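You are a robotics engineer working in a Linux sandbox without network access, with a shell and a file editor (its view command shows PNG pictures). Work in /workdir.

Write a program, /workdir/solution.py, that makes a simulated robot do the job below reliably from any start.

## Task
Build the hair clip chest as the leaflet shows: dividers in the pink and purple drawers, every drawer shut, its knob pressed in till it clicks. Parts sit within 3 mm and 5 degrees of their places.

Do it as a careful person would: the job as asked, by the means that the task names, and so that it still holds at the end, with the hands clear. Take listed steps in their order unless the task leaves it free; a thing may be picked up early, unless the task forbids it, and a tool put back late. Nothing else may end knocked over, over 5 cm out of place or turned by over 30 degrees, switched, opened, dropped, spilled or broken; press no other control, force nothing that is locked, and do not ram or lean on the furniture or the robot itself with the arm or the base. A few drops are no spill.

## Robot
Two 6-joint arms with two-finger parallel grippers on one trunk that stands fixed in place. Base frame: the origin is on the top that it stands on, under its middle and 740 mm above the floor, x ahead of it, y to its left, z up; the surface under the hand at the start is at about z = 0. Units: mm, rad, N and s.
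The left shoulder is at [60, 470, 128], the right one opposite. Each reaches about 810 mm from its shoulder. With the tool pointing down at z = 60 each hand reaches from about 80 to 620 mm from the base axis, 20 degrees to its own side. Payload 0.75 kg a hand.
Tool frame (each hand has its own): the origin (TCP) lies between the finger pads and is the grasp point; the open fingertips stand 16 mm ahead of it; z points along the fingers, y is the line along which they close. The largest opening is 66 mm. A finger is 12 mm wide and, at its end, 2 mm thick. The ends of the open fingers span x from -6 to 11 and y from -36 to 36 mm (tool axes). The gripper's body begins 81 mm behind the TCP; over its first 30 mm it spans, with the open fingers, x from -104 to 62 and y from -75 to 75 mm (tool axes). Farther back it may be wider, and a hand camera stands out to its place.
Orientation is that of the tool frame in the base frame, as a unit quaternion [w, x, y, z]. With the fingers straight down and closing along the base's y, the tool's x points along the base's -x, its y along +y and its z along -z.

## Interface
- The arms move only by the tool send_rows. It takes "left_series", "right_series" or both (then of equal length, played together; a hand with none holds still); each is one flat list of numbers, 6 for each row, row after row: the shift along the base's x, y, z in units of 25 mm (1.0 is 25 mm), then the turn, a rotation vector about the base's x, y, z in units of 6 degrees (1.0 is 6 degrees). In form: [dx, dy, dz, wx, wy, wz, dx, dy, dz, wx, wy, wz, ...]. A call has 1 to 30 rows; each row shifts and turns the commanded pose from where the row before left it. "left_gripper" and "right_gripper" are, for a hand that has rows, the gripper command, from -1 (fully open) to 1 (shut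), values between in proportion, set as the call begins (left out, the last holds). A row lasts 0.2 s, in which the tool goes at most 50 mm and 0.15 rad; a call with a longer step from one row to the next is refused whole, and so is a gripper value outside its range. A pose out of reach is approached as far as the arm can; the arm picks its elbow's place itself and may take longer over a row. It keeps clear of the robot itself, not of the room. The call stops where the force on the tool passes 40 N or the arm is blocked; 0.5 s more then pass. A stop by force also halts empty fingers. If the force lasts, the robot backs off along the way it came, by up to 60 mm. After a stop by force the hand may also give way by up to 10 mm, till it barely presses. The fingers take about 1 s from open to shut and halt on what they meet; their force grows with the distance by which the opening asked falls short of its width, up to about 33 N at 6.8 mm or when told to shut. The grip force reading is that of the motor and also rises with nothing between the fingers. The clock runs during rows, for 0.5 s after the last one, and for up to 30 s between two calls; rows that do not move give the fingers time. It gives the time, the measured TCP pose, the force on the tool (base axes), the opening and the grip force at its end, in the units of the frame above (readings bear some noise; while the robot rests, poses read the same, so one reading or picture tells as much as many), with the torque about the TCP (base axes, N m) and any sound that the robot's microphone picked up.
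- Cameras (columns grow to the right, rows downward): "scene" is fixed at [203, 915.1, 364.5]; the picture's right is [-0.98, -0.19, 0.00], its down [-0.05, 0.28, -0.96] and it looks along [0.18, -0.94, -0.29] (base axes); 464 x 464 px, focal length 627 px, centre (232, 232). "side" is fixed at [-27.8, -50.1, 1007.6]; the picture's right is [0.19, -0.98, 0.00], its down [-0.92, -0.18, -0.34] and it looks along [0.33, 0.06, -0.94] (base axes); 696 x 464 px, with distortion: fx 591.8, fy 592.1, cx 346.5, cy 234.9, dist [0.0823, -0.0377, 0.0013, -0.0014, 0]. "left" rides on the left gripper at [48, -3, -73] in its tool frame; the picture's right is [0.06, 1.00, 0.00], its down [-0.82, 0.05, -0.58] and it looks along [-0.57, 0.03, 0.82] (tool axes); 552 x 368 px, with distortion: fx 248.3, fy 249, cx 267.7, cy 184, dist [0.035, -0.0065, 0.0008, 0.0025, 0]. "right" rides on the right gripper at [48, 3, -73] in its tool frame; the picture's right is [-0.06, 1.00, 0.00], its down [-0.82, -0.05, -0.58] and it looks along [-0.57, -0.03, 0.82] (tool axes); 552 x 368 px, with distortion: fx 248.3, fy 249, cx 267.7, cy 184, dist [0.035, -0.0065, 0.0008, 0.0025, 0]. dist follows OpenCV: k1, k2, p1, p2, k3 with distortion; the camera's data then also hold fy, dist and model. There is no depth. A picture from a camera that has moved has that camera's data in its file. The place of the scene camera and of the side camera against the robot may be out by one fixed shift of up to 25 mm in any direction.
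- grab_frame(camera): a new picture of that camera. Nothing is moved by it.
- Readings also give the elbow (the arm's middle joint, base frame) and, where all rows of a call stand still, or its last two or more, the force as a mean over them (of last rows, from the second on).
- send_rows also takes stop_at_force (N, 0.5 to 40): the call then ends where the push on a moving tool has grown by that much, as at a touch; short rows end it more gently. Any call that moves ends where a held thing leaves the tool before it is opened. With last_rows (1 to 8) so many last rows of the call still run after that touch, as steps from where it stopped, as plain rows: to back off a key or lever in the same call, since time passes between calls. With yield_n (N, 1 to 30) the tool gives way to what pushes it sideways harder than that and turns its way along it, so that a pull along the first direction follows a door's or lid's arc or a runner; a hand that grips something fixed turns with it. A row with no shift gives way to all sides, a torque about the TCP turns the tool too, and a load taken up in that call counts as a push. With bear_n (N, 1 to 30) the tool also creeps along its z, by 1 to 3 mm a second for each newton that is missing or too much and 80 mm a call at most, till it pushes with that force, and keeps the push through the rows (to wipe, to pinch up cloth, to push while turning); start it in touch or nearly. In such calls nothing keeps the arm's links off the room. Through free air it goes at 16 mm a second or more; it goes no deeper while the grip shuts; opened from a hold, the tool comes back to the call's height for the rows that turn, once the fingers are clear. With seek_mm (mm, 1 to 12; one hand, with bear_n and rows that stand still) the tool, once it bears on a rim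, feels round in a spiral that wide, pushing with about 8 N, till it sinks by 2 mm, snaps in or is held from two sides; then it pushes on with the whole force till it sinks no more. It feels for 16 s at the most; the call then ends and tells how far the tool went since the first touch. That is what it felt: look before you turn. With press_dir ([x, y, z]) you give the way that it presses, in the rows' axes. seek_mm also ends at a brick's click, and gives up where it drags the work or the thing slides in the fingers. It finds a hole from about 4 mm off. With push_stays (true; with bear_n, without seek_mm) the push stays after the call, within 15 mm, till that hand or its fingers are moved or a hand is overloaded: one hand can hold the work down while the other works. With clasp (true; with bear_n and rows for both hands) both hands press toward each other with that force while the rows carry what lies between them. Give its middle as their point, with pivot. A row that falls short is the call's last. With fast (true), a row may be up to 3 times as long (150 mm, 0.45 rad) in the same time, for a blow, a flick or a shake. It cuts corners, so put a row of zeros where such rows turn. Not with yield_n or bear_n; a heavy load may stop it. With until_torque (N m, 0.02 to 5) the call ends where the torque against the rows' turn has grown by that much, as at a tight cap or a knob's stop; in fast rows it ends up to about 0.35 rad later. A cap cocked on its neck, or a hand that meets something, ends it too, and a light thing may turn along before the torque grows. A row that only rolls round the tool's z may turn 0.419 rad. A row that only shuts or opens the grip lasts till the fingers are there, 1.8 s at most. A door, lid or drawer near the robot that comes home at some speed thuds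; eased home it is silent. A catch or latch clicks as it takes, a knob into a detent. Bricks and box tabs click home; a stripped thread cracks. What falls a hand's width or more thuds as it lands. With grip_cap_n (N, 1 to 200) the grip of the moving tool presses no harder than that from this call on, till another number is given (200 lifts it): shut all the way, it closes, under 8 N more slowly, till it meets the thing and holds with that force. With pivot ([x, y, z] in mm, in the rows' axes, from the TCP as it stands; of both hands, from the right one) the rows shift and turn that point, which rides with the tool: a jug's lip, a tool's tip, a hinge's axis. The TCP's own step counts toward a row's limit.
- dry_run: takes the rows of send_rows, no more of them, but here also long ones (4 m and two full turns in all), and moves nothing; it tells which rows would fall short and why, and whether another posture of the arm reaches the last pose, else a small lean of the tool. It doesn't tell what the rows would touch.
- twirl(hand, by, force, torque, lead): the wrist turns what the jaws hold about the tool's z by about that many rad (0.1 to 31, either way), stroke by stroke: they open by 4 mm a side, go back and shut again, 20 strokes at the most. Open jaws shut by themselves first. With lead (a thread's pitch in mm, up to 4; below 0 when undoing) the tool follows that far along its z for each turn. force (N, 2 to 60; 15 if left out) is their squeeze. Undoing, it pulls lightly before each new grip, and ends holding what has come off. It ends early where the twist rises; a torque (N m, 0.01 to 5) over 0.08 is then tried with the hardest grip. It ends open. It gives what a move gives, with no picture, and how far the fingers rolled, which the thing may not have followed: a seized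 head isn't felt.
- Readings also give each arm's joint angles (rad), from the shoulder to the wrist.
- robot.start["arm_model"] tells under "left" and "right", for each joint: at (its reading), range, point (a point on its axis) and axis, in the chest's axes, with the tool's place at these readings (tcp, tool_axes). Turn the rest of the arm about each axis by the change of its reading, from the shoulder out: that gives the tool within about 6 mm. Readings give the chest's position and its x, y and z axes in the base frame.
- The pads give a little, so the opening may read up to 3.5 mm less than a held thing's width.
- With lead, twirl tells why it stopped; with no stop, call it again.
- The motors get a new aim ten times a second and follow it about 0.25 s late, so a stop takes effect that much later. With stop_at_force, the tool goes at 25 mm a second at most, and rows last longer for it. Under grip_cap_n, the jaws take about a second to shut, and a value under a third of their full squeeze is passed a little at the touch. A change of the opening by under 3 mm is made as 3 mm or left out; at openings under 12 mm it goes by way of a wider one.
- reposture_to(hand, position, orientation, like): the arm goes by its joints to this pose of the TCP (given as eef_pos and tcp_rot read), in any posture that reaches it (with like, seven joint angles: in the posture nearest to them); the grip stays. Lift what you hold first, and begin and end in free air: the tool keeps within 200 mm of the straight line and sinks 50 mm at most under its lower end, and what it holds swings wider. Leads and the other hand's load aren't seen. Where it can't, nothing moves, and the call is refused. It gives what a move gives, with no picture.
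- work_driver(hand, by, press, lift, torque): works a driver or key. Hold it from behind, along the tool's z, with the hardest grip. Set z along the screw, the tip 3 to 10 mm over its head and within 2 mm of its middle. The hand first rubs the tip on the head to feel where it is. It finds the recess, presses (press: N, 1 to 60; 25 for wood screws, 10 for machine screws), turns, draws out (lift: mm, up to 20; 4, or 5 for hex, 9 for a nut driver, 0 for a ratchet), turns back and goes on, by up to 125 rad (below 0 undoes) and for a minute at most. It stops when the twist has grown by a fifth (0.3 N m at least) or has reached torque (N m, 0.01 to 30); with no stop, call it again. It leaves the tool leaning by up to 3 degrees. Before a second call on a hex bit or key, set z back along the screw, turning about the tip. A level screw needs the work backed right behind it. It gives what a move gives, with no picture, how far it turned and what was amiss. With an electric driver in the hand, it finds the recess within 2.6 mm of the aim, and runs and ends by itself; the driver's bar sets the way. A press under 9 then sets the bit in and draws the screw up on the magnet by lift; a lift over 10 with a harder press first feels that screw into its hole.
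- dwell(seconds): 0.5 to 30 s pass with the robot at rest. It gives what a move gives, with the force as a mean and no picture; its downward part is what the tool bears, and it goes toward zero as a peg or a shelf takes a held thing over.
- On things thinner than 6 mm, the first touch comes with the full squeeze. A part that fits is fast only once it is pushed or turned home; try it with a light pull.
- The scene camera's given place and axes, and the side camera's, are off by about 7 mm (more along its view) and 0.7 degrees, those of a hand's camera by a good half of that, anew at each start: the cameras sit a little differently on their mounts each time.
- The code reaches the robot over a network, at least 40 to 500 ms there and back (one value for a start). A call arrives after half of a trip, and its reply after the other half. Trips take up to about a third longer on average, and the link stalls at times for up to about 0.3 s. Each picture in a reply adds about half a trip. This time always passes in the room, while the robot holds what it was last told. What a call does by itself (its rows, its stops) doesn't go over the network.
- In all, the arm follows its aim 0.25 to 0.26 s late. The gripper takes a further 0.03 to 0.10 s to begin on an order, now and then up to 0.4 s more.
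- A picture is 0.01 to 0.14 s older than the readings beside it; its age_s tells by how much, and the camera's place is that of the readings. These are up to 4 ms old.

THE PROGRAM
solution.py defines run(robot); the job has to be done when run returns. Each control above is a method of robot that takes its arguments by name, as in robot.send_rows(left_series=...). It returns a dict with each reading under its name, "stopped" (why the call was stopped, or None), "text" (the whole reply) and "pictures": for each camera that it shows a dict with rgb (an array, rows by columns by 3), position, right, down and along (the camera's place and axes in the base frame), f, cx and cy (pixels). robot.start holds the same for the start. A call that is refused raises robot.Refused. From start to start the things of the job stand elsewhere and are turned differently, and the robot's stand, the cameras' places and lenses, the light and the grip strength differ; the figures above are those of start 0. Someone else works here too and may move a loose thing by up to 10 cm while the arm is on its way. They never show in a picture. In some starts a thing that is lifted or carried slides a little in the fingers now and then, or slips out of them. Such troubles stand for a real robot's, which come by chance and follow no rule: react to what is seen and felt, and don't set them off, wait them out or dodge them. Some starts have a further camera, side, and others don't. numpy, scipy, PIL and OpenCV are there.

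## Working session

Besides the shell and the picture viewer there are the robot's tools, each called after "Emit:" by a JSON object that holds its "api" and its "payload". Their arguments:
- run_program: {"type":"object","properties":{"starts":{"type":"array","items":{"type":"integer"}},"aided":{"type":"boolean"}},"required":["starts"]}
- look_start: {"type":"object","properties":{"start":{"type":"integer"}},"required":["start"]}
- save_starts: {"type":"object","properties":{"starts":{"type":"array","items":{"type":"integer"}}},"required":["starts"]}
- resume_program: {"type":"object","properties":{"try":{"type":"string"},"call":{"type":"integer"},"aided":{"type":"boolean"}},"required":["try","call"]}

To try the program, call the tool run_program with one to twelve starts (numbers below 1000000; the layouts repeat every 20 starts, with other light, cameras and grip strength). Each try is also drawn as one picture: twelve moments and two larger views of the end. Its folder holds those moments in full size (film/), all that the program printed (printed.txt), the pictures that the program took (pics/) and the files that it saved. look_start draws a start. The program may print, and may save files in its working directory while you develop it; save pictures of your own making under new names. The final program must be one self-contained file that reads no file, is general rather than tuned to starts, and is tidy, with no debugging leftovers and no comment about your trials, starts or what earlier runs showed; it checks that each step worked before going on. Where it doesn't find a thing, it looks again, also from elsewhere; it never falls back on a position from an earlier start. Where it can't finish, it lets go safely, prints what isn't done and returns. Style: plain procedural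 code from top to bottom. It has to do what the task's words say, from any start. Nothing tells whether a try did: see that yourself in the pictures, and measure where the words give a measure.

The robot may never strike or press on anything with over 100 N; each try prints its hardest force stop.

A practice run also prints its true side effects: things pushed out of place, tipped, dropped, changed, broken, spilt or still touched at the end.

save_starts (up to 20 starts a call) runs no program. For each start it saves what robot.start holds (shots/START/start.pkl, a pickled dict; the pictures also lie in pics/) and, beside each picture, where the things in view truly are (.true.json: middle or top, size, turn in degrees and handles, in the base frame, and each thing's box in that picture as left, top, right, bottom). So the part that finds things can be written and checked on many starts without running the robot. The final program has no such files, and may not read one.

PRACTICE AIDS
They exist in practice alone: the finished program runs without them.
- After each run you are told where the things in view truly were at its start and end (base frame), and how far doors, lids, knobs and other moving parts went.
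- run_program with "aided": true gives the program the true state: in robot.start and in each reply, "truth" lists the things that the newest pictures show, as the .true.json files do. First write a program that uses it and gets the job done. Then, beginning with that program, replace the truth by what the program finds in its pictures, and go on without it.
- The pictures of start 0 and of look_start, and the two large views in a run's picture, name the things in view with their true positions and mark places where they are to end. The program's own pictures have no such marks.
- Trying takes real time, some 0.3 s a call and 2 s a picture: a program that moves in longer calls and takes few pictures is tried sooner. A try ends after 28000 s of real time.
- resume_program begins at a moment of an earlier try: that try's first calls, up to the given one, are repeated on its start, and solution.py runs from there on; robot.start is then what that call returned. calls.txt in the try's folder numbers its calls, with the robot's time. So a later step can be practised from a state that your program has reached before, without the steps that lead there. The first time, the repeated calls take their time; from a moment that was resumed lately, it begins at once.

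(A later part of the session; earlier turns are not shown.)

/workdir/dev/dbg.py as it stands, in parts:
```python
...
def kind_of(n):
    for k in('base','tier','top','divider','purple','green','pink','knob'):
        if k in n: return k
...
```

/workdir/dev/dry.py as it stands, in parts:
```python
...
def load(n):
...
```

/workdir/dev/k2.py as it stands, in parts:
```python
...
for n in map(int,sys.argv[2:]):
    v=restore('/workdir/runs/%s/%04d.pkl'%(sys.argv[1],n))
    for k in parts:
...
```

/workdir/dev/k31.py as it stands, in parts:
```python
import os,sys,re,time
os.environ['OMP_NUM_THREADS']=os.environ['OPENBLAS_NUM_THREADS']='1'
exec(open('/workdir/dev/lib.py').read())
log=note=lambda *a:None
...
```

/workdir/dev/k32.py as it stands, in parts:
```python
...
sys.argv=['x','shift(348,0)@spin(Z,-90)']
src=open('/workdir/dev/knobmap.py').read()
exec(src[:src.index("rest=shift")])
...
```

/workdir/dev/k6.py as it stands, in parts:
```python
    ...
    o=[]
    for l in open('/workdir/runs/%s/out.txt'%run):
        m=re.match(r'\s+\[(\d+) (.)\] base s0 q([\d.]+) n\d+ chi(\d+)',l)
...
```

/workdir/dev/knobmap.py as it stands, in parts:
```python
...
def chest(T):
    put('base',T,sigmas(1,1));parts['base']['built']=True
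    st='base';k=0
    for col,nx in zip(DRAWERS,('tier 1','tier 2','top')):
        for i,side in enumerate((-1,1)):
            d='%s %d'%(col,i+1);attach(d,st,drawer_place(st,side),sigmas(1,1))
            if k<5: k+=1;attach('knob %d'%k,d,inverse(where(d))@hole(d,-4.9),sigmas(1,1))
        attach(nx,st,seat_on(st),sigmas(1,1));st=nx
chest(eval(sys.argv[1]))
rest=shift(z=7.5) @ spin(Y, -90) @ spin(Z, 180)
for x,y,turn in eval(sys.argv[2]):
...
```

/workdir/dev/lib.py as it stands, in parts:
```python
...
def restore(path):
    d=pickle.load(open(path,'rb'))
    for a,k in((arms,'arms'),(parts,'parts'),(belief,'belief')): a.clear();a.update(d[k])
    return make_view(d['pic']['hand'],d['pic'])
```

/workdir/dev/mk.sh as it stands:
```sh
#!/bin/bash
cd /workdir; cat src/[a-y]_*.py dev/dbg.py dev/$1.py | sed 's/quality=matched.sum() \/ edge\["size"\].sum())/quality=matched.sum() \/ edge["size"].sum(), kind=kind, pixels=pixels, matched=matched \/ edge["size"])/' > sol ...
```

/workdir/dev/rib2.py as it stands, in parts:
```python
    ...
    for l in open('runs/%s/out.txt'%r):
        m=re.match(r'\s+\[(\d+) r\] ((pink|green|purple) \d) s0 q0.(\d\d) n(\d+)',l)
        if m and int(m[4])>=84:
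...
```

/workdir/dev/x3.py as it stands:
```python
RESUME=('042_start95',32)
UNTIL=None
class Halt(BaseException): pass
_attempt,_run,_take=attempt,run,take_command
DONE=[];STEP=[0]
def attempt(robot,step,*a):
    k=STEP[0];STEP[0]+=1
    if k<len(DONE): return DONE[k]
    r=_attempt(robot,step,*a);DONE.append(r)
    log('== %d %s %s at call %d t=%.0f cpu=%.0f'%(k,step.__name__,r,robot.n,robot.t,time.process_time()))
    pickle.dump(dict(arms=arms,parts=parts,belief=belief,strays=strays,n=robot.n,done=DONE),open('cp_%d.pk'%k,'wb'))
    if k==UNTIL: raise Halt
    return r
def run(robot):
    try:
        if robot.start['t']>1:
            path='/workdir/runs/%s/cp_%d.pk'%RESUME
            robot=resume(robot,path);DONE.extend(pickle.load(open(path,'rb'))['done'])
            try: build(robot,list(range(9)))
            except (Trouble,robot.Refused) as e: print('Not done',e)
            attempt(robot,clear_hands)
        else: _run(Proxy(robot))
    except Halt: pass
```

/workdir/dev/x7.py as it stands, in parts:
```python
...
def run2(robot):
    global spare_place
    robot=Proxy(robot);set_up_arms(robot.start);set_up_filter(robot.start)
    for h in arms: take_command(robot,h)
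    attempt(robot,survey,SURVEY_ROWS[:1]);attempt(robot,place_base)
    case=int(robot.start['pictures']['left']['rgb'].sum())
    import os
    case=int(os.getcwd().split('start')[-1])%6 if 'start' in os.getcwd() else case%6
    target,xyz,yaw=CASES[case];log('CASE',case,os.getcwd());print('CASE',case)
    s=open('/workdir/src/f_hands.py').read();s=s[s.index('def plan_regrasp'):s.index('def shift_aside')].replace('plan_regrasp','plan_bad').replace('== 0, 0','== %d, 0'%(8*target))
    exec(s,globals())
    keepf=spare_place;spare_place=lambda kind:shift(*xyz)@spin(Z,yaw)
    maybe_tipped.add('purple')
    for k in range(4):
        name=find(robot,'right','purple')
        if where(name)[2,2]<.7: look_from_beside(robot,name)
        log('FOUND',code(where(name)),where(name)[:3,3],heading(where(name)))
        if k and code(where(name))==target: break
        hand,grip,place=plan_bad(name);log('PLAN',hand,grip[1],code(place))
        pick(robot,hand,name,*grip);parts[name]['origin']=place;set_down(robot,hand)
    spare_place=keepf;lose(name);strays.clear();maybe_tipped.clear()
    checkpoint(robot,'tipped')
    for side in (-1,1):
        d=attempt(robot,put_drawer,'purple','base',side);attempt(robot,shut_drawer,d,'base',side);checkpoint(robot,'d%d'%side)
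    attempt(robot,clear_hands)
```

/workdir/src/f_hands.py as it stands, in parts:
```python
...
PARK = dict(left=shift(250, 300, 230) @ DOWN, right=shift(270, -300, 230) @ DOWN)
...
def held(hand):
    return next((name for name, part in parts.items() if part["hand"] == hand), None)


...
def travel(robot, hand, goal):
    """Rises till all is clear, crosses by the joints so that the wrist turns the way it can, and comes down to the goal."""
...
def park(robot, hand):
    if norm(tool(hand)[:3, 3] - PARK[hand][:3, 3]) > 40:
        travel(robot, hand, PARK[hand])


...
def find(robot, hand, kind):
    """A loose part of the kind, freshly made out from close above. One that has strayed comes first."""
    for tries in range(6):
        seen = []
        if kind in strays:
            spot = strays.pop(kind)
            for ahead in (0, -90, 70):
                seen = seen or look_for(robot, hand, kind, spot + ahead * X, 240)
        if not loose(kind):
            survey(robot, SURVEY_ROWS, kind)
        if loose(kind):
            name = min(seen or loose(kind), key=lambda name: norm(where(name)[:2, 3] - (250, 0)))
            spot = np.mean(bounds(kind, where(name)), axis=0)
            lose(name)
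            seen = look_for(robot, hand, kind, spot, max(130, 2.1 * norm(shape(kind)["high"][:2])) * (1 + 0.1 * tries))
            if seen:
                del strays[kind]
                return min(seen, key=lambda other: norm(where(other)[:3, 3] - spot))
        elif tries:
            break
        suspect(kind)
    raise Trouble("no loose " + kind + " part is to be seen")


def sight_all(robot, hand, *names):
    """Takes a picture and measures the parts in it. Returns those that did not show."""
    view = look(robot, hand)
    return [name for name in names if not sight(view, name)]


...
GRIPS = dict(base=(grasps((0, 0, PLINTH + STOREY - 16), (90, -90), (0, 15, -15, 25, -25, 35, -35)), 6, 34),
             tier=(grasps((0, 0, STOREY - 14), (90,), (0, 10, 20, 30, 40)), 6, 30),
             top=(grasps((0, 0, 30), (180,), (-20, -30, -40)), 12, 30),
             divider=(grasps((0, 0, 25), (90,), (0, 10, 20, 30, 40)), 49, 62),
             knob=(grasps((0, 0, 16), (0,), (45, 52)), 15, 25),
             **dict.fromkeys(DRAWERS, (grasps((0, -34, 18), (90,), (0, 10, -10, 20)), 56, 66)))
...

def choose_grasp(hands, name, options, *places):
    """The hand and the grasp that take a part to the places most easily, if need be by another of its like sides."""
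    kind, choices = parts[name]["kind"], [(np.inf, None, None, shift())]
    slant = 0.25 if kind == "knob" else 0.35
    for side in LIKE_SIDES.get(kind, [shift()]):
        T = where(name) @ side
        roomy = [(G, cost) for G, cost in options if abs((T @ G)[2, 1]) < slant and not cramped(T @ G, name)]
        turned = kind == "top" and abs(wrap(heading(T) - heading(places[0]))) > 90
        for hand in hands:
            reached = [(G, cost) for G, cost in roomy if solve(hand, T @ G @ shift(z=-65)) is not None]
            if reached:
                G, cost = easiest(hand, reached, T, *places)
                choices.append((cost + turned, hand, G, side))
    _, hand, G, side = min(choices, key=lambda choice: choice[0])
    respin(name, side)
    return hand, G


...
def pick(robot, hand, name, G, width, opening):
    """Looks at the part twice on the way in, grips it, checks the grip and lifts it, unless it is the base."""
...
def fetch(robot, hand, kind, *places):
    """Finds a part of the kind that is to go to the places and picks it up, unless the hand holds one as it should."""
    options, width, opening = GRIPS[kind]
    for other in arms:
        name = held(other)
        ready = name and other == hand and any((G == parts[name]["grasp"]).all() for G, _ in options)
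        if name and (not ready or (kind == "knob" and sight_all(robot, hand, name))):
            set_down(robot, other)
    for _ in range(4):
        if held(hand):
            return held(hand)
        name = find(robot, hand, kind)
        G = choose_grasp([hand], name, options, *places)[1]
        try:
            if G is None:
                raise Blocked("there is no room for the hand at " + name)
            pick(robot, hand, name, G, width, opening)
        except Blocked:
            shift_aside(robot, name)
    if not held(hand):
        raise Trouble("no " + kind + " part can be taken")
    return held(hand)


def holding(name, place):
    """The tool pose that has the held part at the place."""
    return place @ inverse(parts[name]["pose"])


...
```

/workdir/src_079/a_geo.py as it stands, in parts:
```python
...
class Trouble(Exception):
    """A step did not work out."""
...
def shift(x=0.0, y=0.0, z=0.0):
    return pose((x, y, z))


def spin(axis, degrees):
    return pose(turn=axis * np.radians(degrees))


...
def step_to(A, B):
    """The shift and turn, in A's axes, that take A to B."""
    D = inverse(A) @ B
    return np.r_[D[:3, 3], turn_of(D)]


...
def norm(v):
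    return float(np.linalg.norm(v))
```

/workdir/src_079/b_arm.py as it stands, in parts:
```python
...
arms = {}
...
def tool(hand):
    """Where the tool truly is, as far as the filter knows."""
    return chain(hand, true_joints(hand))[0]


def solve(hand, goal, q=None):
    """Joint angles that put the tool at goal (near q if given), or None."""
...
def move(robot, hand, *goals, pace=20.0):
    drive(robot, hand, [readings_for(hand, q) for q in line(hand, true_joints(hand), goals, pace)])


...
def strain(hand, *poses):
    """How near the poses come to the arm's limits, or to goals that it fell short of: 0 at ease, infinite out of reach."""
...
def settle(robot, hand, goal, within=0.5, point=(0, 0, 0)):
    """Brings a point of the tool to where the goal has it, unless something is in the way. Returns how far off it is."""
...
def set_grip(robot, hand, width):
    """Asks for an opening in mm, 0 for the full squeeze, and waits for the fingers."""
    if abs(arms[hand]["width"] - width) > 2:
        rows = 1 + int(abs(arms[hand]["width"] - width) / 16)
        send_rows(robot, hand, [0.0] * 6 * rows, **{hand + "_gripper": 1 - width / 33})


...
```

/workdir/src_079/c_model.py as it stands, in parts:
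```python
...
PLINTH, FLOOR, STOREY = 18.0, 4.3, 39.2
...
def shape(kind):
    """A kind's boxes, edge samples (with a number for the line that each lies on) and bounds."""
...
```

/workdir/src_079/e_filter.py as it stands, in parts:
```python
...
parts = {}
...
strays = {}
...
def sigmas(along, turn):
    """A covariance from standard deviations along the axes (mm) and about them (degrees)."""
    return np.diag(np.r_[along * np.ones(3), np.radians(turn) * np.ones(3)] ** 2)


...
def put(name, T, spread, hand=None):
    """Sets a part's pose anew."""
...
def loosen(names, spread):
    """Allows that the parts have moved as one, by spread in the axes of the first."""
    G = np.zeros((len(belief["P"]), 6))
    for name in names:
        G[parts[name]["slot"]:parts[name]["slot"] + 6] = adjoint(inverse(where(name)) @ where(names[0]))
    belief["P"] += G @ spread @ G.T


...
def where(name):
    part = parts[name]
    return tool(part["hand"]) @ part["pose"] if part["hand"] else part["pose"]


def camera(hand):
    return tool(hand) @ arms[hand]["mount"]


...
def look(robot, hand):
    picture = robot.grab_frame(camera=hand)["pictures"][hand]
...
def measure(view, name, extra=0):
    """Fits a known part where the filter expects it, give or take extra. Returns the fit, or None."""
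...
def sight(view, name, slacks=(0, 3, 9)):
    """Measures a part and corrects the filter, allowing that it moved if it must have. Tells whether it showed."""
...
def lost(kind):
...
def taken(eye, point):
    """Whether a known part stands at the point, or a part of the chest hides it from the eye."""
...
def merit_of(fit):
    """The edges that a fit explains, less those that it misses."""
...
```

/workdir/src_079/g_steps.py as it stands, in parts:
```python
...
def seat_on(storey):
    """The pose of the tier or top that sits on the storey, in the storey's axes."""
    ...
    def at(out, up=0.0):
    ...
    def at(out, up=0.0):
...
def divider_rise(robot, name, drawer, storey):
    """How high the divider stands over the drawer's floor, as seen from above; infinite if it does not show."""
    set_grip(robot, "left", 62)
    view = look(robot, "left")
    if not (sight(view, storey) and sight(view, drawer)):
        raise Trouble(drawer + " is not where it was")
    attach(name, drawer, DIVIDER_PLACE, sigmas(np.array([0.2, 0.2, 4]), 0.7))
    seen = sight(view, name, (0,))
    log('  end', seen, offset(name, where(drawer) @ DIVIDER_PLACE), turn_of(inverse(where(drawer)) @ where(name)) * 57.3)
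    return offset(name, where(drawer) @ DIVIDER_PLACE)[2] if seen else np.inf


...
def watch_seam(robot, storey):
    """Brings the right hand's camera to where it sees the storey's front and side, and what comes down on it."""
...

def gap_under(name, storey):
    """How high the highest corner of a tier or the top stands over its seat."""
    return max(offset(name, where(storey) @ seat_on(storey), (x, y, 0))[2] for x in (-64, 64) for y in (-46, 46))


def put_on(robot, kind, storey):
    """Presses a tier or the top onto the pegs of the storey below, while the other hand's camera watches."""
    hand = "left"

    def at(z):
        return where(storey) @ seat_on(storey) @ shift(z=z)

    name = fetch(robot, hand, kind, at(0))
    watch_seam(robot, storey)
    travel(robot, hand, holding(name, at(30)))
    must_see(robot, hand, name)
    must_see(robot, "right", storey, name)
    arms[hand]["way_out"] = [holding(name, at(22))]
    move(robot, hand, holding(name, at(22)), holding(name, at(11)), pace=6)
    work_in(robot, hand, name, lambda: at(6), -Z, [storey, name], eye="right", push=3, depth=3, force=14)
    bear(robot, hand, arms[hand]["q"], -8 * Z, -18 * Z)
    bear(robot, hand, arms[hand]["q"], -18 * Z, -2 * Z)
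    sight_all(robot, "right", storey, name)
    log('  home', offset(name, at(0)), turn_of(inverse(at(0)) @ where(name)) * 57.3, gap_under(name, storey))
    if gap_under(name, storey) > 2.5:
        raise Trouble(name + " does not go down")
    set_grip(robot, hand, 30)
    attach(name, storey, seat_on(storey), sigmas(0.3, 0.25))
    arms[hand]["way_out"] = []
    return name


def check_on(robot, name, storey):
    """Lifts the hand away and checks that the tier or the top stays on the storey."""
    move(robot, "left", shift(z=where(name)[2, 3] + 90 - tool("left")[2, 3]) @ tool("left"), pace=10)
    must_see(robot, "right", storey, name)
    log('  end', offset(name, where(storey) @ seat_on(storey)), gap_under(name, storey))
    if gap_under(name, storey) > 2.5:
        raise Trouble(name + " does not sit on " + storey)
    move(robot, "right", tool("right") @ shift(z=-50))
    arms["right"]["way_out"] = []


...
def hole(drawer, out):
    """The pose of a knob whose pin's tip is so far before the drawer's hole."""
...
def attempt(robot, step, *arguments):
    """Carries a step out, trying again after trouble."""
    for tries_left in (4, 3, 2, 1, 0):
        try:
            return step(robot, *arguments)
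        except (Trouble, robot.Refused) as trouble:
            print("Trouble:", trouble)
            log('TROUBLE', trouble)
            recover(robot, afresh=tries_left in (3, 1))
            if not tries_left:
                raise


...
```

```bash
cd /workdir && cat dev/lib.py; for d in runs/0[3-7]*; do n=$(ls $d/*.pkl 2>/dev/null | wc -l); if [ $n -gt 100 ]; then echo -n "$d:$n "; fi; done; echo; grep -n "== \|tier\| top" runs/064_start172/out.txt | grep -v "fr \|settle" | sed -n 1,200p | grep -A22 "== 9 " | cut -c1-140; nproc
```

```text
import glob
for _f in sorted(glob.glob('/workdir/src/[a-y]_*.py'))+['/workdir/dev/dbg.py']: exec(compile(open(_f).read().replace('quality=matched.sum() / edge["size"].sum())','quality=matched.sum() / edge["size"].sum(), kind=kind, pixels=pixels, matched=matched / edge["size"])'),_f,'exec'))
def restore(path):
    d=pickle.load(open(path,'rb'))
    for a,k in((arms,'arms'),(parts,'parts'),(belief,'belief')): a.clear();a.update(d[k])
    return make_view(d['pic']['hand'],d['pic'])
runs/032_start17:115 runs/035_start21:109 runs/035_start23:129 runs/036_start21:162 runs/036_start22:159 runs/036_start23:151 runs/036_start31:104 runs/036_start34:154 runs/036_start37:170 runs/037_start44:163 runs/037_start47:152 runs/037_start49:214 runs/037_start50:167 runs/037_start51:163 runs/037_start53:156 runs/037_start56:200 runs/037_start57:165 runs/041_start61:168 runs/041_start62:153 runs/041_start63:153 runs/041_start65:156 runs/041_start66:153 runs/041_start68:107 runs/041_start69:158 runs/041_start72:150 runs/041_start74:156 runs/041_start75:166 runs/041_start78:181 runs/041_start79:153 runs/042_start80:153 runs/042_start81:154 runs/042_start84:152 runs/042_start87:152 runs/042_start89:163 runs/042_start90:115 runs/042_start91:181 runs/042_start93:158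 runs/042_start95:182 runs/042_start96:152 runs/042_start97:152 runs/042_start98:156 runs/046_start100:150 runs/046_start101:161 runs/046_start102:156 runs/046_start103:152 runs/046_start105:150 runs/046_start106:154 runs/046_start108:153 runs/046_start109:166 runs/046_start110:154 runs/046_start112:156 runs/046_start115:163 runs/046_start117:158 runs/058_start144:154 runs/058_start149:157 runs/058_start150:163 runs/058_start151:172 runs/058_start153:149 runs/058_start158:154 runs/064_start172:156 runs/064_start173:161 runs/064_start174:160 runs/064_start175:170 runs/064_start176:161 runs/064_start177:163 runs/064_start178:162 runs/064_start179:162 runs/064_start181:156 runs/064_start182:156 runs/064_start184:159 runs/064_start189:166 
274:== 9 seat_divider None at call 164 t=369 cpu=45
276:    [167 l] tier 2 s0 q0.90 n116 chi7 [-0.18  0.35  0.84 -0.58 -0.11  0.17]
277:    [167 l] tier 1 s-1 q0.90 n158 chi1 [ 0.03 -0.37  1.26 -0.12  0.14 -0.  ]
279:    [169 l] tier 1 s0 q0.87 n159 chi2 [ 0.47 -0.01  0.   -0.35 -0.15 -0.07]
281:    [172 l] tier 1 s0 q0.83 n136 chi1 [ 0.22  0.16  0.08 -0.04  0.08  0.  ]
290:  pick miss tier 1 [-0.34  0.08  0.17  0.04 -0.23 -0.06]
296:    [183 l] tier 1 s0 q0.72 n76 chi11 [ 0.21 -1.75 -3.1  -1.94  0.34  0.36]
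298:    [184 r] tier 1 s0 q0.84 n122 chi15 [-0.82  0.6   0.26 -0.37 -0.43 -0.42]
301:    [186 r] tier 1 s0 q0.82 n136 chi2 [ 0.3  -0.25 -0.19 -0.09 -0.16 -0.1 ]
313:    [194 r] tier 1 s0 q0.80 n121 chi15 [-0.39  0.14 -0.08 -0.06  0.45 -0.38]
315:== 10 put_on tier 1 at call 195 t=424 cpu=47
318:    [197 r] tier 1 s0 q0.81 n122 chi4 [-0.51 -0.17 -0.51 -0.19 -0.   -0.04]
321:== 11 check_on None at call 198 t=429 cpu=48
337:    [211 r] tier 1 s0 q0.86 n55 chi2 [ 0.36 -0.76  0.08  0.03  0.04 -0.03]
339:    [213 r] tier 1 s0 q0.86 n72 chi2 [-0.24  0.24  0.1   0.11  0.04  0.1 ]
350:    [219 r] tier 1 s0 q0.88 n75 chi0 [ 0.04  0.09 -0.2  -0.02  0.02  0.02]
354:== 12 put_drawer green 2 at call 221 t=475 cpu=50
355:    [222 r] tier 1 s0 q0.84 n122 chi1 [-0.06  0.16  0.29 -0.   -0.05  0.12]
361:    [228 r] tier 1 s0 q0.78 n163 chi4 [ 0.33  0.65  0.27 -0.26 -0.04 -0.21]
365:== 13 shut_drawer None at call 228 t=491 cpu=51
380:    [240 r] tier 1 s0 q0.77 n20 chi6 [ 0.12  1.33  0.05  0.16  0.25 -0.22]
382:    [242 r] tier 1 s0 q0.72 n24 chi2 [ 0.03  0.21  0.07  0.28  0.03 -0.07]
393:    [248 r] tier 1 s0 q0.76 n39 chi7 [ 0.72  0.29  0.26  0.32 -0.15  0.03]
2
```

```bash
cd /workdir && sed -n '/^def fit_part/,$p' src/d_vis.py; ls runs/079_start279/pics | grep png | sort -n | awk -F_ '$1>430 && $1<520' | tr '\n' ' '; echo; ls runs/079_start273/pics | grep png | sort -n | awk -F_ '$1>430 && $1<520' | tr '\n' ' '
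```

```text
def fit_part(view, kind, guess, spread, blockers):
    return refine(view, kind, search(view, kind, guess, spread, blockers), guess, spread, blockers)
433_right.png 439_right.png 443_left.png 446_left.png 449_left.png 455_left.png 457_left.png 460_left.png 464_left.png 468_left.png 472_left.png 474_left.png 477_left.png 484_left.png 486_left.png 490_left.png 496_left.png 501_left.png 504_left.png 506_left.png 509_left.png 518_right.png 
436_left.png 443_left.png 447_left.png 450_left.png 452_left.png 455_left.png 465_left.png 467_left.png 471_left.png 476_left.png 480_left.png 483_left.png 485_left.png 488_left.png 495_right.png 505_left.png 507_left.png 509_left.png 512_right.png 515_right.png 517_right.png 
```

```bash
cd /workdir && cat > dev/k33.py <<'EOF'
import os,sys,re
os.environ['OMP_NUM_THREADS']=os.environ['OPENBLAS_NUM_THREADS']='1'
exec(open('/workdir/dev/lib.py').read())
log=note=lambda *a:None
shape('base')['edges']=shape('base')['edges'][shape('base')['edges'][:,2]>PLINTH+.1]
SP=sigmas(np.array([6,6,3]),np.array([2,2,5]))
def best(view,name,storey):
    seat=where(storey)@seat_on(storey);out=[]
    for x in (-30,-15,0,15,30):
        for y in (-15,0,15):
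            put(name,seat@shift(x,y,4),SP);parts[name]['built']=False;parts[name]['carrier']=None
            f=measure(view,name)
            if f: out.append((merit_of(f),f['quality'],f['support'],step_to(seat,camera('right')@f['pose'])*[1,1,1,57,57,57]))
    return max(out,key=lambda o:o[0])
for run in sys.argv[1:]:
    L=open('runs/%s/out.txt'%run).read().split('\n')
    for i,l in enumerate(L):
        m=re.match(r'  pick miss (tier \d|top)',l)
        if not m: continue
        name=m.group(1)
        k=next((re.match(r'    \[(\d+) r\] (base|tier \d) ',x) for x in L[i:] if re.match(r'    \[(\d+) r\] (base|tier \d) ',x)),None)
        j=next((j for j in range(i,len(L)) if 'check_on' in L[j]),None)
        if not k or not j: continue
        storey=k.group(2);p=next(re.match(r'    \[(\d+) r\]',x) for x in L[j::-1] if re.match(r'    \[(\d+) r\]',x))
        for tag,n in (('neg',k.group(1)),('pos',p.group(1))):
            t=time.time();v=restore('runs/%s/%04d.pkl'%(run,int(n)))
            b=best(v,name,storey);print(run,name,tag,'m%.0f q%.2f n%d'%b[:3],b[3].round(1),'%.1fs'%(time.time()-t),flush=True)
EOF
(timeout 250 python3 dev/k33.py 064_start172 064_start173 064_start174 064_start175 064_start176 064_start177 > /tmp/a1.txt 2>&1 &) ; timeout 250 python3 dev/k33.py 064_start178 064_start179 064_start181 064_start182 064_start184 064_start189 > /tmp/a2.txt 2>&1; sleep 5; cat /tmp/a1.txt /tmp/a2.txt | sort -k2,2 -s | awk '{print}' | grep neg; cat /tmp/a1.txt /tmp/a2.txt | grep pos | sort -k2,2 -s
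```

```text
064_start172 tier 1 neg m-24 q0.25 n17 [-61.7  -2.9   2.5   1.1 -13.5 -28.7] 2.3s
064_start172 tier 2 neg m10 q0.48 n72 [  0.9  -6.2 -35.9  -1.4   1.    2.9] 3.0s
064_start173 tier 1 neg m-33 q0.19 n14 [-53.1   0.7   0.2  -3.6  -9.5 -27.2] 2.2s
064_start173 tier 2 neg m-26 q0.29 n26 [  2.4  17.9 -14.7   1.8   3.3  12.8] 2.8s
064_start174 tier 1 neg m-40 q0.26 n31 [-39.5   0.3   0.9   7.5  -7.7 -17.1] 2.6s
064_start174 tier 2 neg m-17 q0.39 n67 [ 14.3  -8.3 -29.2   6.   -4.2  -6.2] 3.1s
064_start175 tier 1 neg m-43 q0.21 n21 [-59.4  -0.3  -3.3  -2.2  -7.9 -25.1] 2.3s
064_start175 tier 2 neg m-20 q0.39 n84 [ 17.  -16.3 -19.3  11.6  -1.2  -1.8] 2.6s
064_start176 tier 1 neg m-32 q0.23 n18 [-69.1   7.3   0.8  -4.2  -9.9 -24. ] 2.1s
064_start176 tier 2 neg m-39 q0.20 n17 [ -8.   16.  -12.9  -1.4   1.4   4.3] 3.0s
064_start177 tier 1 neg m-38 q0.18 n14 [-45.6  12.1   2.5  -5.1 -15.8 -18.4] 2.4s
064_start177 tier 2 neg m-40 q0.20 n17 [ -9.2  23.3 -14.4   1.8  -0.5   8.5] 2.9s
064_start178 tier 1 neg m-28 q0.22 n14 [-67.5   9.9  -2.6   2.3 -12.2 -25.3] 2.4s
064_start178 tier 2 neg m46 q0.61 n95 [  2.5  -2.  -37.2   0.4  -0.2  -0.7] 3.0s
064_start179 tier 1 neg m-19 q0.30 n20 [-66.7   1.9   9.    6.8 -14.4 -27.8] 2.1s
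064_start179 tier 2 neg m-38 q0.21 n18 [  3.4  59.1 -28.5  -2.8   6.4   0.4] 2.7s
064_start181 tier 1 neg m-30 q0.28 n27 [-57.1 -43.5   0.   18.1 -14.8 -96.4] 2.4s
064_start181 tier 2 neg m-40 q0.22 n21 [  5.1  14.  -19.5  -1.7   7.4   4.4] 3.0s
064_start182 tier 1 neg m-23 q0.24 n15 [-78.2   1.5  -4.1  -0.5 -15.3 -26.4] 2.2s
064_start182 tier 2 neg m-34 q0.20 n16 [ -7.1  21.  -17.1   0.5  -1.3   0.5] 3.0s
064_start184 tier 1 neg m-18 q0.30 n20 [-62.9   2.    0.1   5.7 -16.8 -26.5] 2.2s
064_start184 tier 2 neg m37 q0.68 n59 [  0.7  -0.5 -39.3   0.3   0.1   0.3] 2.8s
064_start189 tier 1 neg m-26 q0.25 n18 [-50.3 -16.7  -1.1  -4.9 -14.9 -26.4] 2.2s
064_start189 tier 2 neg m-33 q0.23 n19 [-13.3  10.2 -13.4  -4.3   1.4   6.7] 2.6s
064_start172 top neg m-7 q0.40 n36 [ 0.   0.1 -9.6 -0.1  0.2  0.3] 2.4s
064_start173 top neg m5 q0.50 n28 [ 0.5  1.5 -9.6 -0.9  0.   0.7] 2.2s
064_start174 top neg m1 q0.46 n22 [ 1.7  3.6 -8.5  2.  -0.6 -1.2] 2.0s
064_start175 top neg m-10 q0.29 n10 [ 2.2  7.1 -9.7 -4.6 -1.5  3.5] 2.2s
064_start176 top neg m-5 q0.39 n22 [ 0.7  3.3 -7.3  3.  -0.2 -1.3] 2.2s
064_start177 top neg m-15 q0.31 n18 [ 1.6 11.5 -9.1 -6.1 -1.4 -1.3] 2.0s
064_start178 top neg m-12 q0.35 n25 [  0.6   2.9 -10.    1.1   0.1  -0.9] 2.2s
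064_start179 top neg m3 q0.48 n25 [-0.5  4.2 -8.8  0.3  0.4  0.3] 2.2s
064_start181 top neg m-16 q0.26 n11 [ 3.2  4.3 -8.8 -5.6 -1.9  3.9] 1.8s
064_start182 top neg m-20 q0.28 n19 [ 1.  15.1 -8.7 -3.   0.4  1.7] 2.0s
064_start184 top neg m-18 q0.27 n16 [  9.3  -0.1 -10.2 -11.7  -4.6 -11. ] 2.1s
064_start189 top neg m-17 q0.25 n12 [  5.6   6.1 -12.8 -11.6  -2.8  -4.3] 2.1s
064_start172 tier 1 pos m100 q0.81 n123 [-0.5 -0.2 -0.6 -0.2 -0.  -0. ] 1.9s
064_start172 tier 2 pos m88 q0.77 n116 [-0.3 -0.7 -0.6 -0.4 -0.1 -0.2] 2.4s
064_start173 tier 1 pos m88 q0.76 n117 [-1.   0.3  0.2 -0.1  0.2 -0.1] 1.8s
064_start173 tier 2 pos m82 q0.73 n115 [-0.1 -1.  -0.6 -0.5 -0.2  0. ] 2.4s
064_start174 tier 1 pos m102 q0.82 n122 [-0.9  0.  -0.4 -0.2  0.1  0. ] 2.1s
064_start174 tier 2 pos m89 q0.78 n115 [-0.5 -0.5 -0.5 -0.4 -0.2 -0.1] 2.5s
064_start175 tier 1 pos m94 q0.80 n117 [-0.3  0.  -0.3 -0.2  0.1  0.1] 1.8s
064_start175 tier 2 pos m70 q0.71 n103 [-0.1 -0.3 -0.6 -0.4 -0.3  0.4] 2.3s
064_start176 tier 1 pos m91 q0.76 n122 [-0.5 -0.1 -0.4 -0.1 -0.   0. ] 1.8s
064_start176 tier 2 pos m104 q0.79 n133 [ 0.3 -1.2 -0.9  0.1 -0.2 -0.1] 2.5s
064_start177 tier 1 pos m101 q0.81 n124 [-0.6 -0.2 -0.4 -0.1  0.1 -0. ] 1.9s
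064_start177 tier 2 pos m96 q0.79 n122 [-0.9 -0.4 -0.7 -0.3 -0.1 -0. ] 2.3s
064_start178 tier 1 pos m84 q0.77 n109 [-0.6 -0.1 -0.5 -0.2  0.1 -0.2] 1.8s
064_start178 tier 2 pos m68 q0.71 n100 [-0.3 -0.6 -0.6 -0.5 -0.2 -0.1] 2.2s
064_start179 tier 1 pos m102 q0.81 n125 [-0.7 -0.3 -0.3 -0.2  0.1 -0. ] 1.8s
064_start179 tier 2 pos m93 q0.78 n119 [-0.3 -0.8  0.1 -0.2 -0.2 -0.2] 2.5s
064_start181 tier 1 pos m76 q0.72 n111 [-0.8 -0.1 -0.8 -0.5  0.1 -0.1] 1.8s
064_start181 tier 2 pos m58 q0.66 n99 [-0.3 -0.5 -0.8 -0.6 -0.3 -0. ] 2.3s
064_start182 tier 1 pos m94 q0.79 n118 [-0.8  0.2 -0.6 -0.3  0.  -0. ] 1.8s
064_start182 tier 2 pos m79 q0.74 n110 [-0.7 -0.6 -0.5 -0.3 -0.1  0.1] 2.3s
064_start184 tier 1 pos m83 q0.76 n110 [-0.9 -0.1 -0.7 -0.3 -0.1  0. ] 1.7s
064_start184 tier 2 pos m71 q0.71 n104 [ 0.4 -1.  -1.1  0.3 -0.4 -0.4] 2.2s
064_start189 tier 1 pos m86 q0.77 n114 [-0.7  0.1 -0.3 -0.3 -0.1 -0. ] 1.7s
064_start189 tier 2 pos m77 q0.74 n107 [-0.2 -0.3 -0.8 -0.4 -0.2 -0.1] 2.3s
064_start172 top pos m48 q0.75 n66 [-2.2  4.  -1.9  0.5  0.1  0.4] 2.0s
064_start173 top pos m59 q0.81 n72 [-1.2  0.8 -1.   0.2  0.1  0.2] 1.9s
064_start174 top pos m58 q0.82 n70 [-0.  -0.  -0.8  0.1  0.1  0.3] 1.9s
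064_start175 top pos m52 q0.78 n66 [-0.4 -0.1 -0.8  0.4  0.1  0.2] 2.0s
064_start176 top pos m61 q0.90 n67 [-9.5  7.9 -3.3  0.6 -0.5 -0.9] 1.9s
064_start177 top pos m56 q0.80 n69 [-1.1  1.2 -1.   0.  -0.2  0.1] 1.9s
064_start178 top pos m48 q0.77 n63 [-1.4  1.4 -1.8  0.   0.2  0.4] 1.9s
064_start179 top pos m40 q0.69 n63 [ 0.5 -1.5 -0.9 -0.1  0.1  0.4] 2.1s
064_start181 top pos m39 q0.69 n60 [-0.3 -0.4 -0.5  0.5 -0.3 -0.2] 2.0s
064_start182 top pos m52 q0.78 n67 [-1.6  2.1 -1.3  0.3  0.  -0.2] 1.9s
064_start184 top pos m44 q0.74 n61 [-1.6  1.1 -1.   0.1  0.   0.3] 1.9s
064_start189 top pos m52 q0.78 n67 [-1.2  0.4 -1.2  0.   0.   0.1] 2.0s
```

```bash
cd /workdir && cat > dev/k34.py <<'EOF'
import glob,pickle,numpy as np
A=[]
for d in sorted(glob.glob('runs/064_start*')+glob.glob('runs/058_start*')+glob.glob('runs/046_start*')+glob.glob('runs/07[3-8]_start*')):
    m={}
    for f in sorted(glob.glob(d+'/*.pkl')):
        if int(f[-8:-4])<430: continue
        p=pickle.load(open(f,'rb'))['parts']
        for n,x in p.items():
            if x['kind']=='knob' and x['hand'] and 'grasp' in x:
                m[n]=max(m.get(n,0),np.degrees(np.arccos(min(1,(x['grasp']@x['pose'])[2,2]))))
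    if m: A+=list(m.values());
    if m and max(m.values())>10: print(d,{k:round(v) for k,v in m.items()})
print(len(A),np.percentile(A,[50,90,95,99,100]).round(1))
EOF
timeout 200 python3 dev/k34.py
```

```text
192 [0.7 1.5 1.6 1.8 3.2]
```

```bash
cd /workdir && python3 - <<'EOF'
import re
def sub(path, old, new):
    s=open(path).read(); assert s.count(old)==1,(path,old,s.count(old)); open(path,'w').write(s.replace(old,new))
g='src/g_steps.py';f='src/f_hands.py'
sub(g,'''def gap_under(name, storey):''','''def stop_watching(robot):
    move(robot, "right", tool("right") @ shift(z=-50))
    arms["right"]["way_out"] = []


def take_off_chest(robot, name, storey):
    """Looks whether a dropped tier or top has come down on the storey, and takes it up from there."""
    kind, origin, seat = parts[name]["kind"], parts[name]["origin"], where(storey) @ seat_on(storey)
    spread = sigmas(np.array([6, 6, 3]), np.array([2, 2, 5]))
    put(name, seat @ shift(z=4), spread)
    park(robot, "left")
    watch_seam(robot, storey)
    view, fits = look(robot, "right"), []
    for place in [seat @ shift(x, y, 4) for x in range(-60, 61, 15) for y in range(-45, 46, 15)]:
        put(name, place, spread)
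        fit = measure(view, name)
        if fit and fit["quality"] > 0.6 and (camera("right") @ fit["pose"])[2, 3] > seat[2, 3] - 2.5:
            fits.append((merit_of(fit), place))
    put(name, max(fits, key=lambda entry: entry[0], default=(0, seat))[1], spread)
    parts[name]["lost"] = not (fits and sight(view, name, (0,)))
    log('  on chest', len(fits), parts[name]["lost"], step_to(seat, where(name)) * [1, 1, 1, 57, 57, 57])
    stop_watching(robot)
    G = None if parts[name]["lost"] else choose_grasp(["left"], name, GRIPS[kind][0], seat)[1]
    if G is not None:
        loosen([name], spread / 2)
        pick(robot, "left", name, G, *GRIPS[kind][1:])
        parts[name]["origin"] = origin
        strays.pop(kind, None)


def gap_under(name, storey):''')
sub(g,'''    name = fetch(robot, hand, kind, at(0))
    watch_seam''','''    for name in lost(kind):
        if "origin" in parts[name] and not held(hand):
            take_off_chest(robot, name, storey)
    name = fetch(robot, hand, kind, at(0))
    watch_seam''')
sub(g,'''        raise Trouble(name + " does not sit on " + storey)
    move(robot, "right", tool("right") @ shift(z=-50))
    arms["right"]["way_out"] = []
''','''        raise Trouble(name + " does not sit on " + storey)
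    stop_watching(robot)
''')
sub(g,'''        raise Trouble(drawer + " is not where it was")
    move(robot, hand, holding(name, hole(drawer, 5)), pace=6)''','''        raise Trouble(drawer + " is not where it was")
    if swung(name):
        raise Trouble(name + " has turned in the fingers")
    move(robot, hand, holding(name, hole(drawer, 5)), pace=6)''')
sub(g,'''    for tries_left in (4, 3, 2, 1, 0):''','''    for tries_left in reversed(range(7)):''')
sub(g,'''afresh=tries_left in (3, 1))''','''afresh=tries_left % 2 == 1)''')
sub(f,'''def choose_grasp(hands, name''','''def swung(name):
    """Whether a held part has turned far from how it was taken."""
    return (parts[name]["grasp"] @ parts[name]["pose"])[2, 2] < np.cos(np.radians(20))


def choose_grasp(hands, name''')
sub(f,'''(kind == "knob" and sight_all(robot, hand, name))):''','''(kind == "knob" and (sight_all(robot, hand, name) or swung(name)))):''')
sub(f,'''(1 + 0.1 * tries))
            if seen:''','''(1 + 0.1 * tries))
            # Near the picture's rim, a standing knob may pass for a lying one.
            seen = [other for other in seen if kind != "knob" or norm(where(other)[:3, 3] - spot) < 50]
            if seen:''')
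EOF
cat > dev/k35.py <<'EOF'
import sys
sys.argv=['x','shift(346,0)@spin(Z,-90)']
src=open('/workdir/dev/knobmap.py').read()
exec(src[:src.index("rest=shift")])
def drive(robot,hand,path,origin=None): arms[hand]['q']=path[-1]
for y in (30,0,-30,-60):
  for name,storey in (('top','tier 2'),('tier 2','tier 1'),('tier 1','base')):
    if name=='top': chest(shift(346+.22*min(y,0),y)@spin(Z,-90+.28*min(y,0)))
    seat=where(storey)@seat_on(storey);row=[]
    for n in parts:
        if not parts[n]['lost'] and where(n)[2,3]>seat[2,3]-1 or parts[n]['kind']=='knob': parts[n]['lost']=True
    for dx,dy,a in ((0,0,0),(-40,0,0),(20,0,0),(0,25,0),(0,-25,0),(-20,0,15),(-20,0,-15)):
        put(name,seat@shift(dx,dy,6)@spin(Z,a),sigmas(1,1))
        G=choose_grasp(['left'],name,GRIPS[parts[name]['kind']][0],seat)[1]
        if G is None: row.append('none');continue
        T=where(name)@G@shift(z=-65);arms['left']['q']=solve('left',PARK['left'])
        try: travel(None,'left',T);r='ok'
        except Trouble as e: r='T'
        row.append('%s %.1f'%(r,strain('left',T)))
    print(y,name,row)
EOF
timeout 300 python3 dev/k35.py
```

```text
30 top ['ok 0.0', 'ok 0.0', 'ok 0.0', 'ok 0.0', 'ok 0.0', 'ok 0.0', 'ok 0.0']
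30 tier 2 ['ok 0.0', 'ok 0.0', 'ok 0.0', 'ok 0.1', 'ok 0.0', 'ok 0.0', 'ok 0.0']
30 tier 1 ['ok 0.0', 'ok 0.0', 'ok 0.0', 'ok 0.0', 'ok 0.0', 'ok 0.0', 'ok 0.0']
0 top ['ok 0.0', 'ok 0.0', 'ok 0.0', 'ok 0.0', 'ok 0.0', 'ok 0.0', 'ok 0.0']
0 tier 2 ['ok 0.0', 'ok 0.0', 'ok 0.0', 'ok 0.0', 'ok 0.0', 'ok 0.0', 'ok 0.0']
0 tier 1 ['ok 0.0', 'ok 0.0', 'ok 0.0', 'ok 0.0', 'ok 0.0', 'ok 0.0', 'ok 0.0']
-30 top ['ok 0.0', 'ok 0.0', 'ok 0.0', 'ok 0.0', 'ok 0.0', 'ok 0.0', 'ok 0.0']
-30 tier 2 ['ok 0.0', 'ok 0.0', 'ok 0.0', 'ok 0.0', 'ok 0.0', 'ok 0.0', 'ok 0.0']
-30 tier 1 ['ok 0.0', 'ok 0.0', 'ok 0.0', 'ok 0.0', 'ok 0.0', 'ok 0.0', 'ok 0.0']
-60 top ['ok 0.0', 'ok 0.0', 'ok 0.0', 'ok 0.0', 'ok 0.0', 'ok 0.0', 'ok 0.0']
-60 tier 2 ['ok 0.0', 'ok 0.0', 'ok 0.0', 'ok 0.0', 'ok 0.0', 'ok 0.0', 'ok 0.0']
-60 tier 1 ['ok 0.0', 'ok 0.0', 'ok 0.0', 'ok 0.0', 'ok 0.0', 'ok 0.0', 'ok 0.0']
```

```bash
cd /workdir && cat > dev/x14.py <<'EOF'
exec(open('/workdir/dev/x3.py').read()) if False else None
EOF
cat dev/x3.py > dev/x14.py && cat >> dev/x14.py <<'EOF'
UNTIL=27
DROPS=[(0,0,14,0),(-4,2,30,0),(-25,5,40,8),(-45,-10,45,-5),(0,0,25,0),(10,15,35,-10),(-12,-22,40,14),(-2,-1,40,1),(-35,20,50,0),(-10,0,60,3),(-58,0,40,10)]
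STAGED={};_must=must_see;KK=[None]
def must_see(robot,hand,*names):
    _must(robot,hand,*names)
    name=held('left')
    if hand=='right' and name and len(names)==2 and names[1]==name and STAGED.get(names[0],0)<2:
        if KK[0] is None: KK[0]=int(abs(robot.start['right_eef_pos'][1])*10)
        STAGED[names[0]]=STAGED.get(names[0],0)+1
        x,y,z,a=DROPS[KK[0]%len(DROPS)] if (name,STAGED[names[0]])!=('top',1) else DROPS[0];KK[0]+=1
        T=where(names[0])@seat_on(names[0])@shift(x,y,z)@spin(Z,a)
        move(robot,'left',holding(name,T),pace=8);settle(robot,'left',holding(name,T))
        set_grip(robot,'left',24);move(robot,'left',shift(z=max(2,32-z))@tool('left'));set_grip(robot,'left',0)
        robot.grab_frame(camera='right')
        log('== staged',name,(x,y,z,a),'call',robot.n,[(t['name'],t['centre'],t.get('foot_top_z'),t.get('yaw')) for t in getattr(robot,'truth',[]) if kind_of(t['name']) in ('base','tier','top') and abs(t['centre'][1]-where('base')[1,3])<120])
        raise Trouble('staged drop')
EOF
bash dev/mk.sh x14
```

```text
(no output)
```

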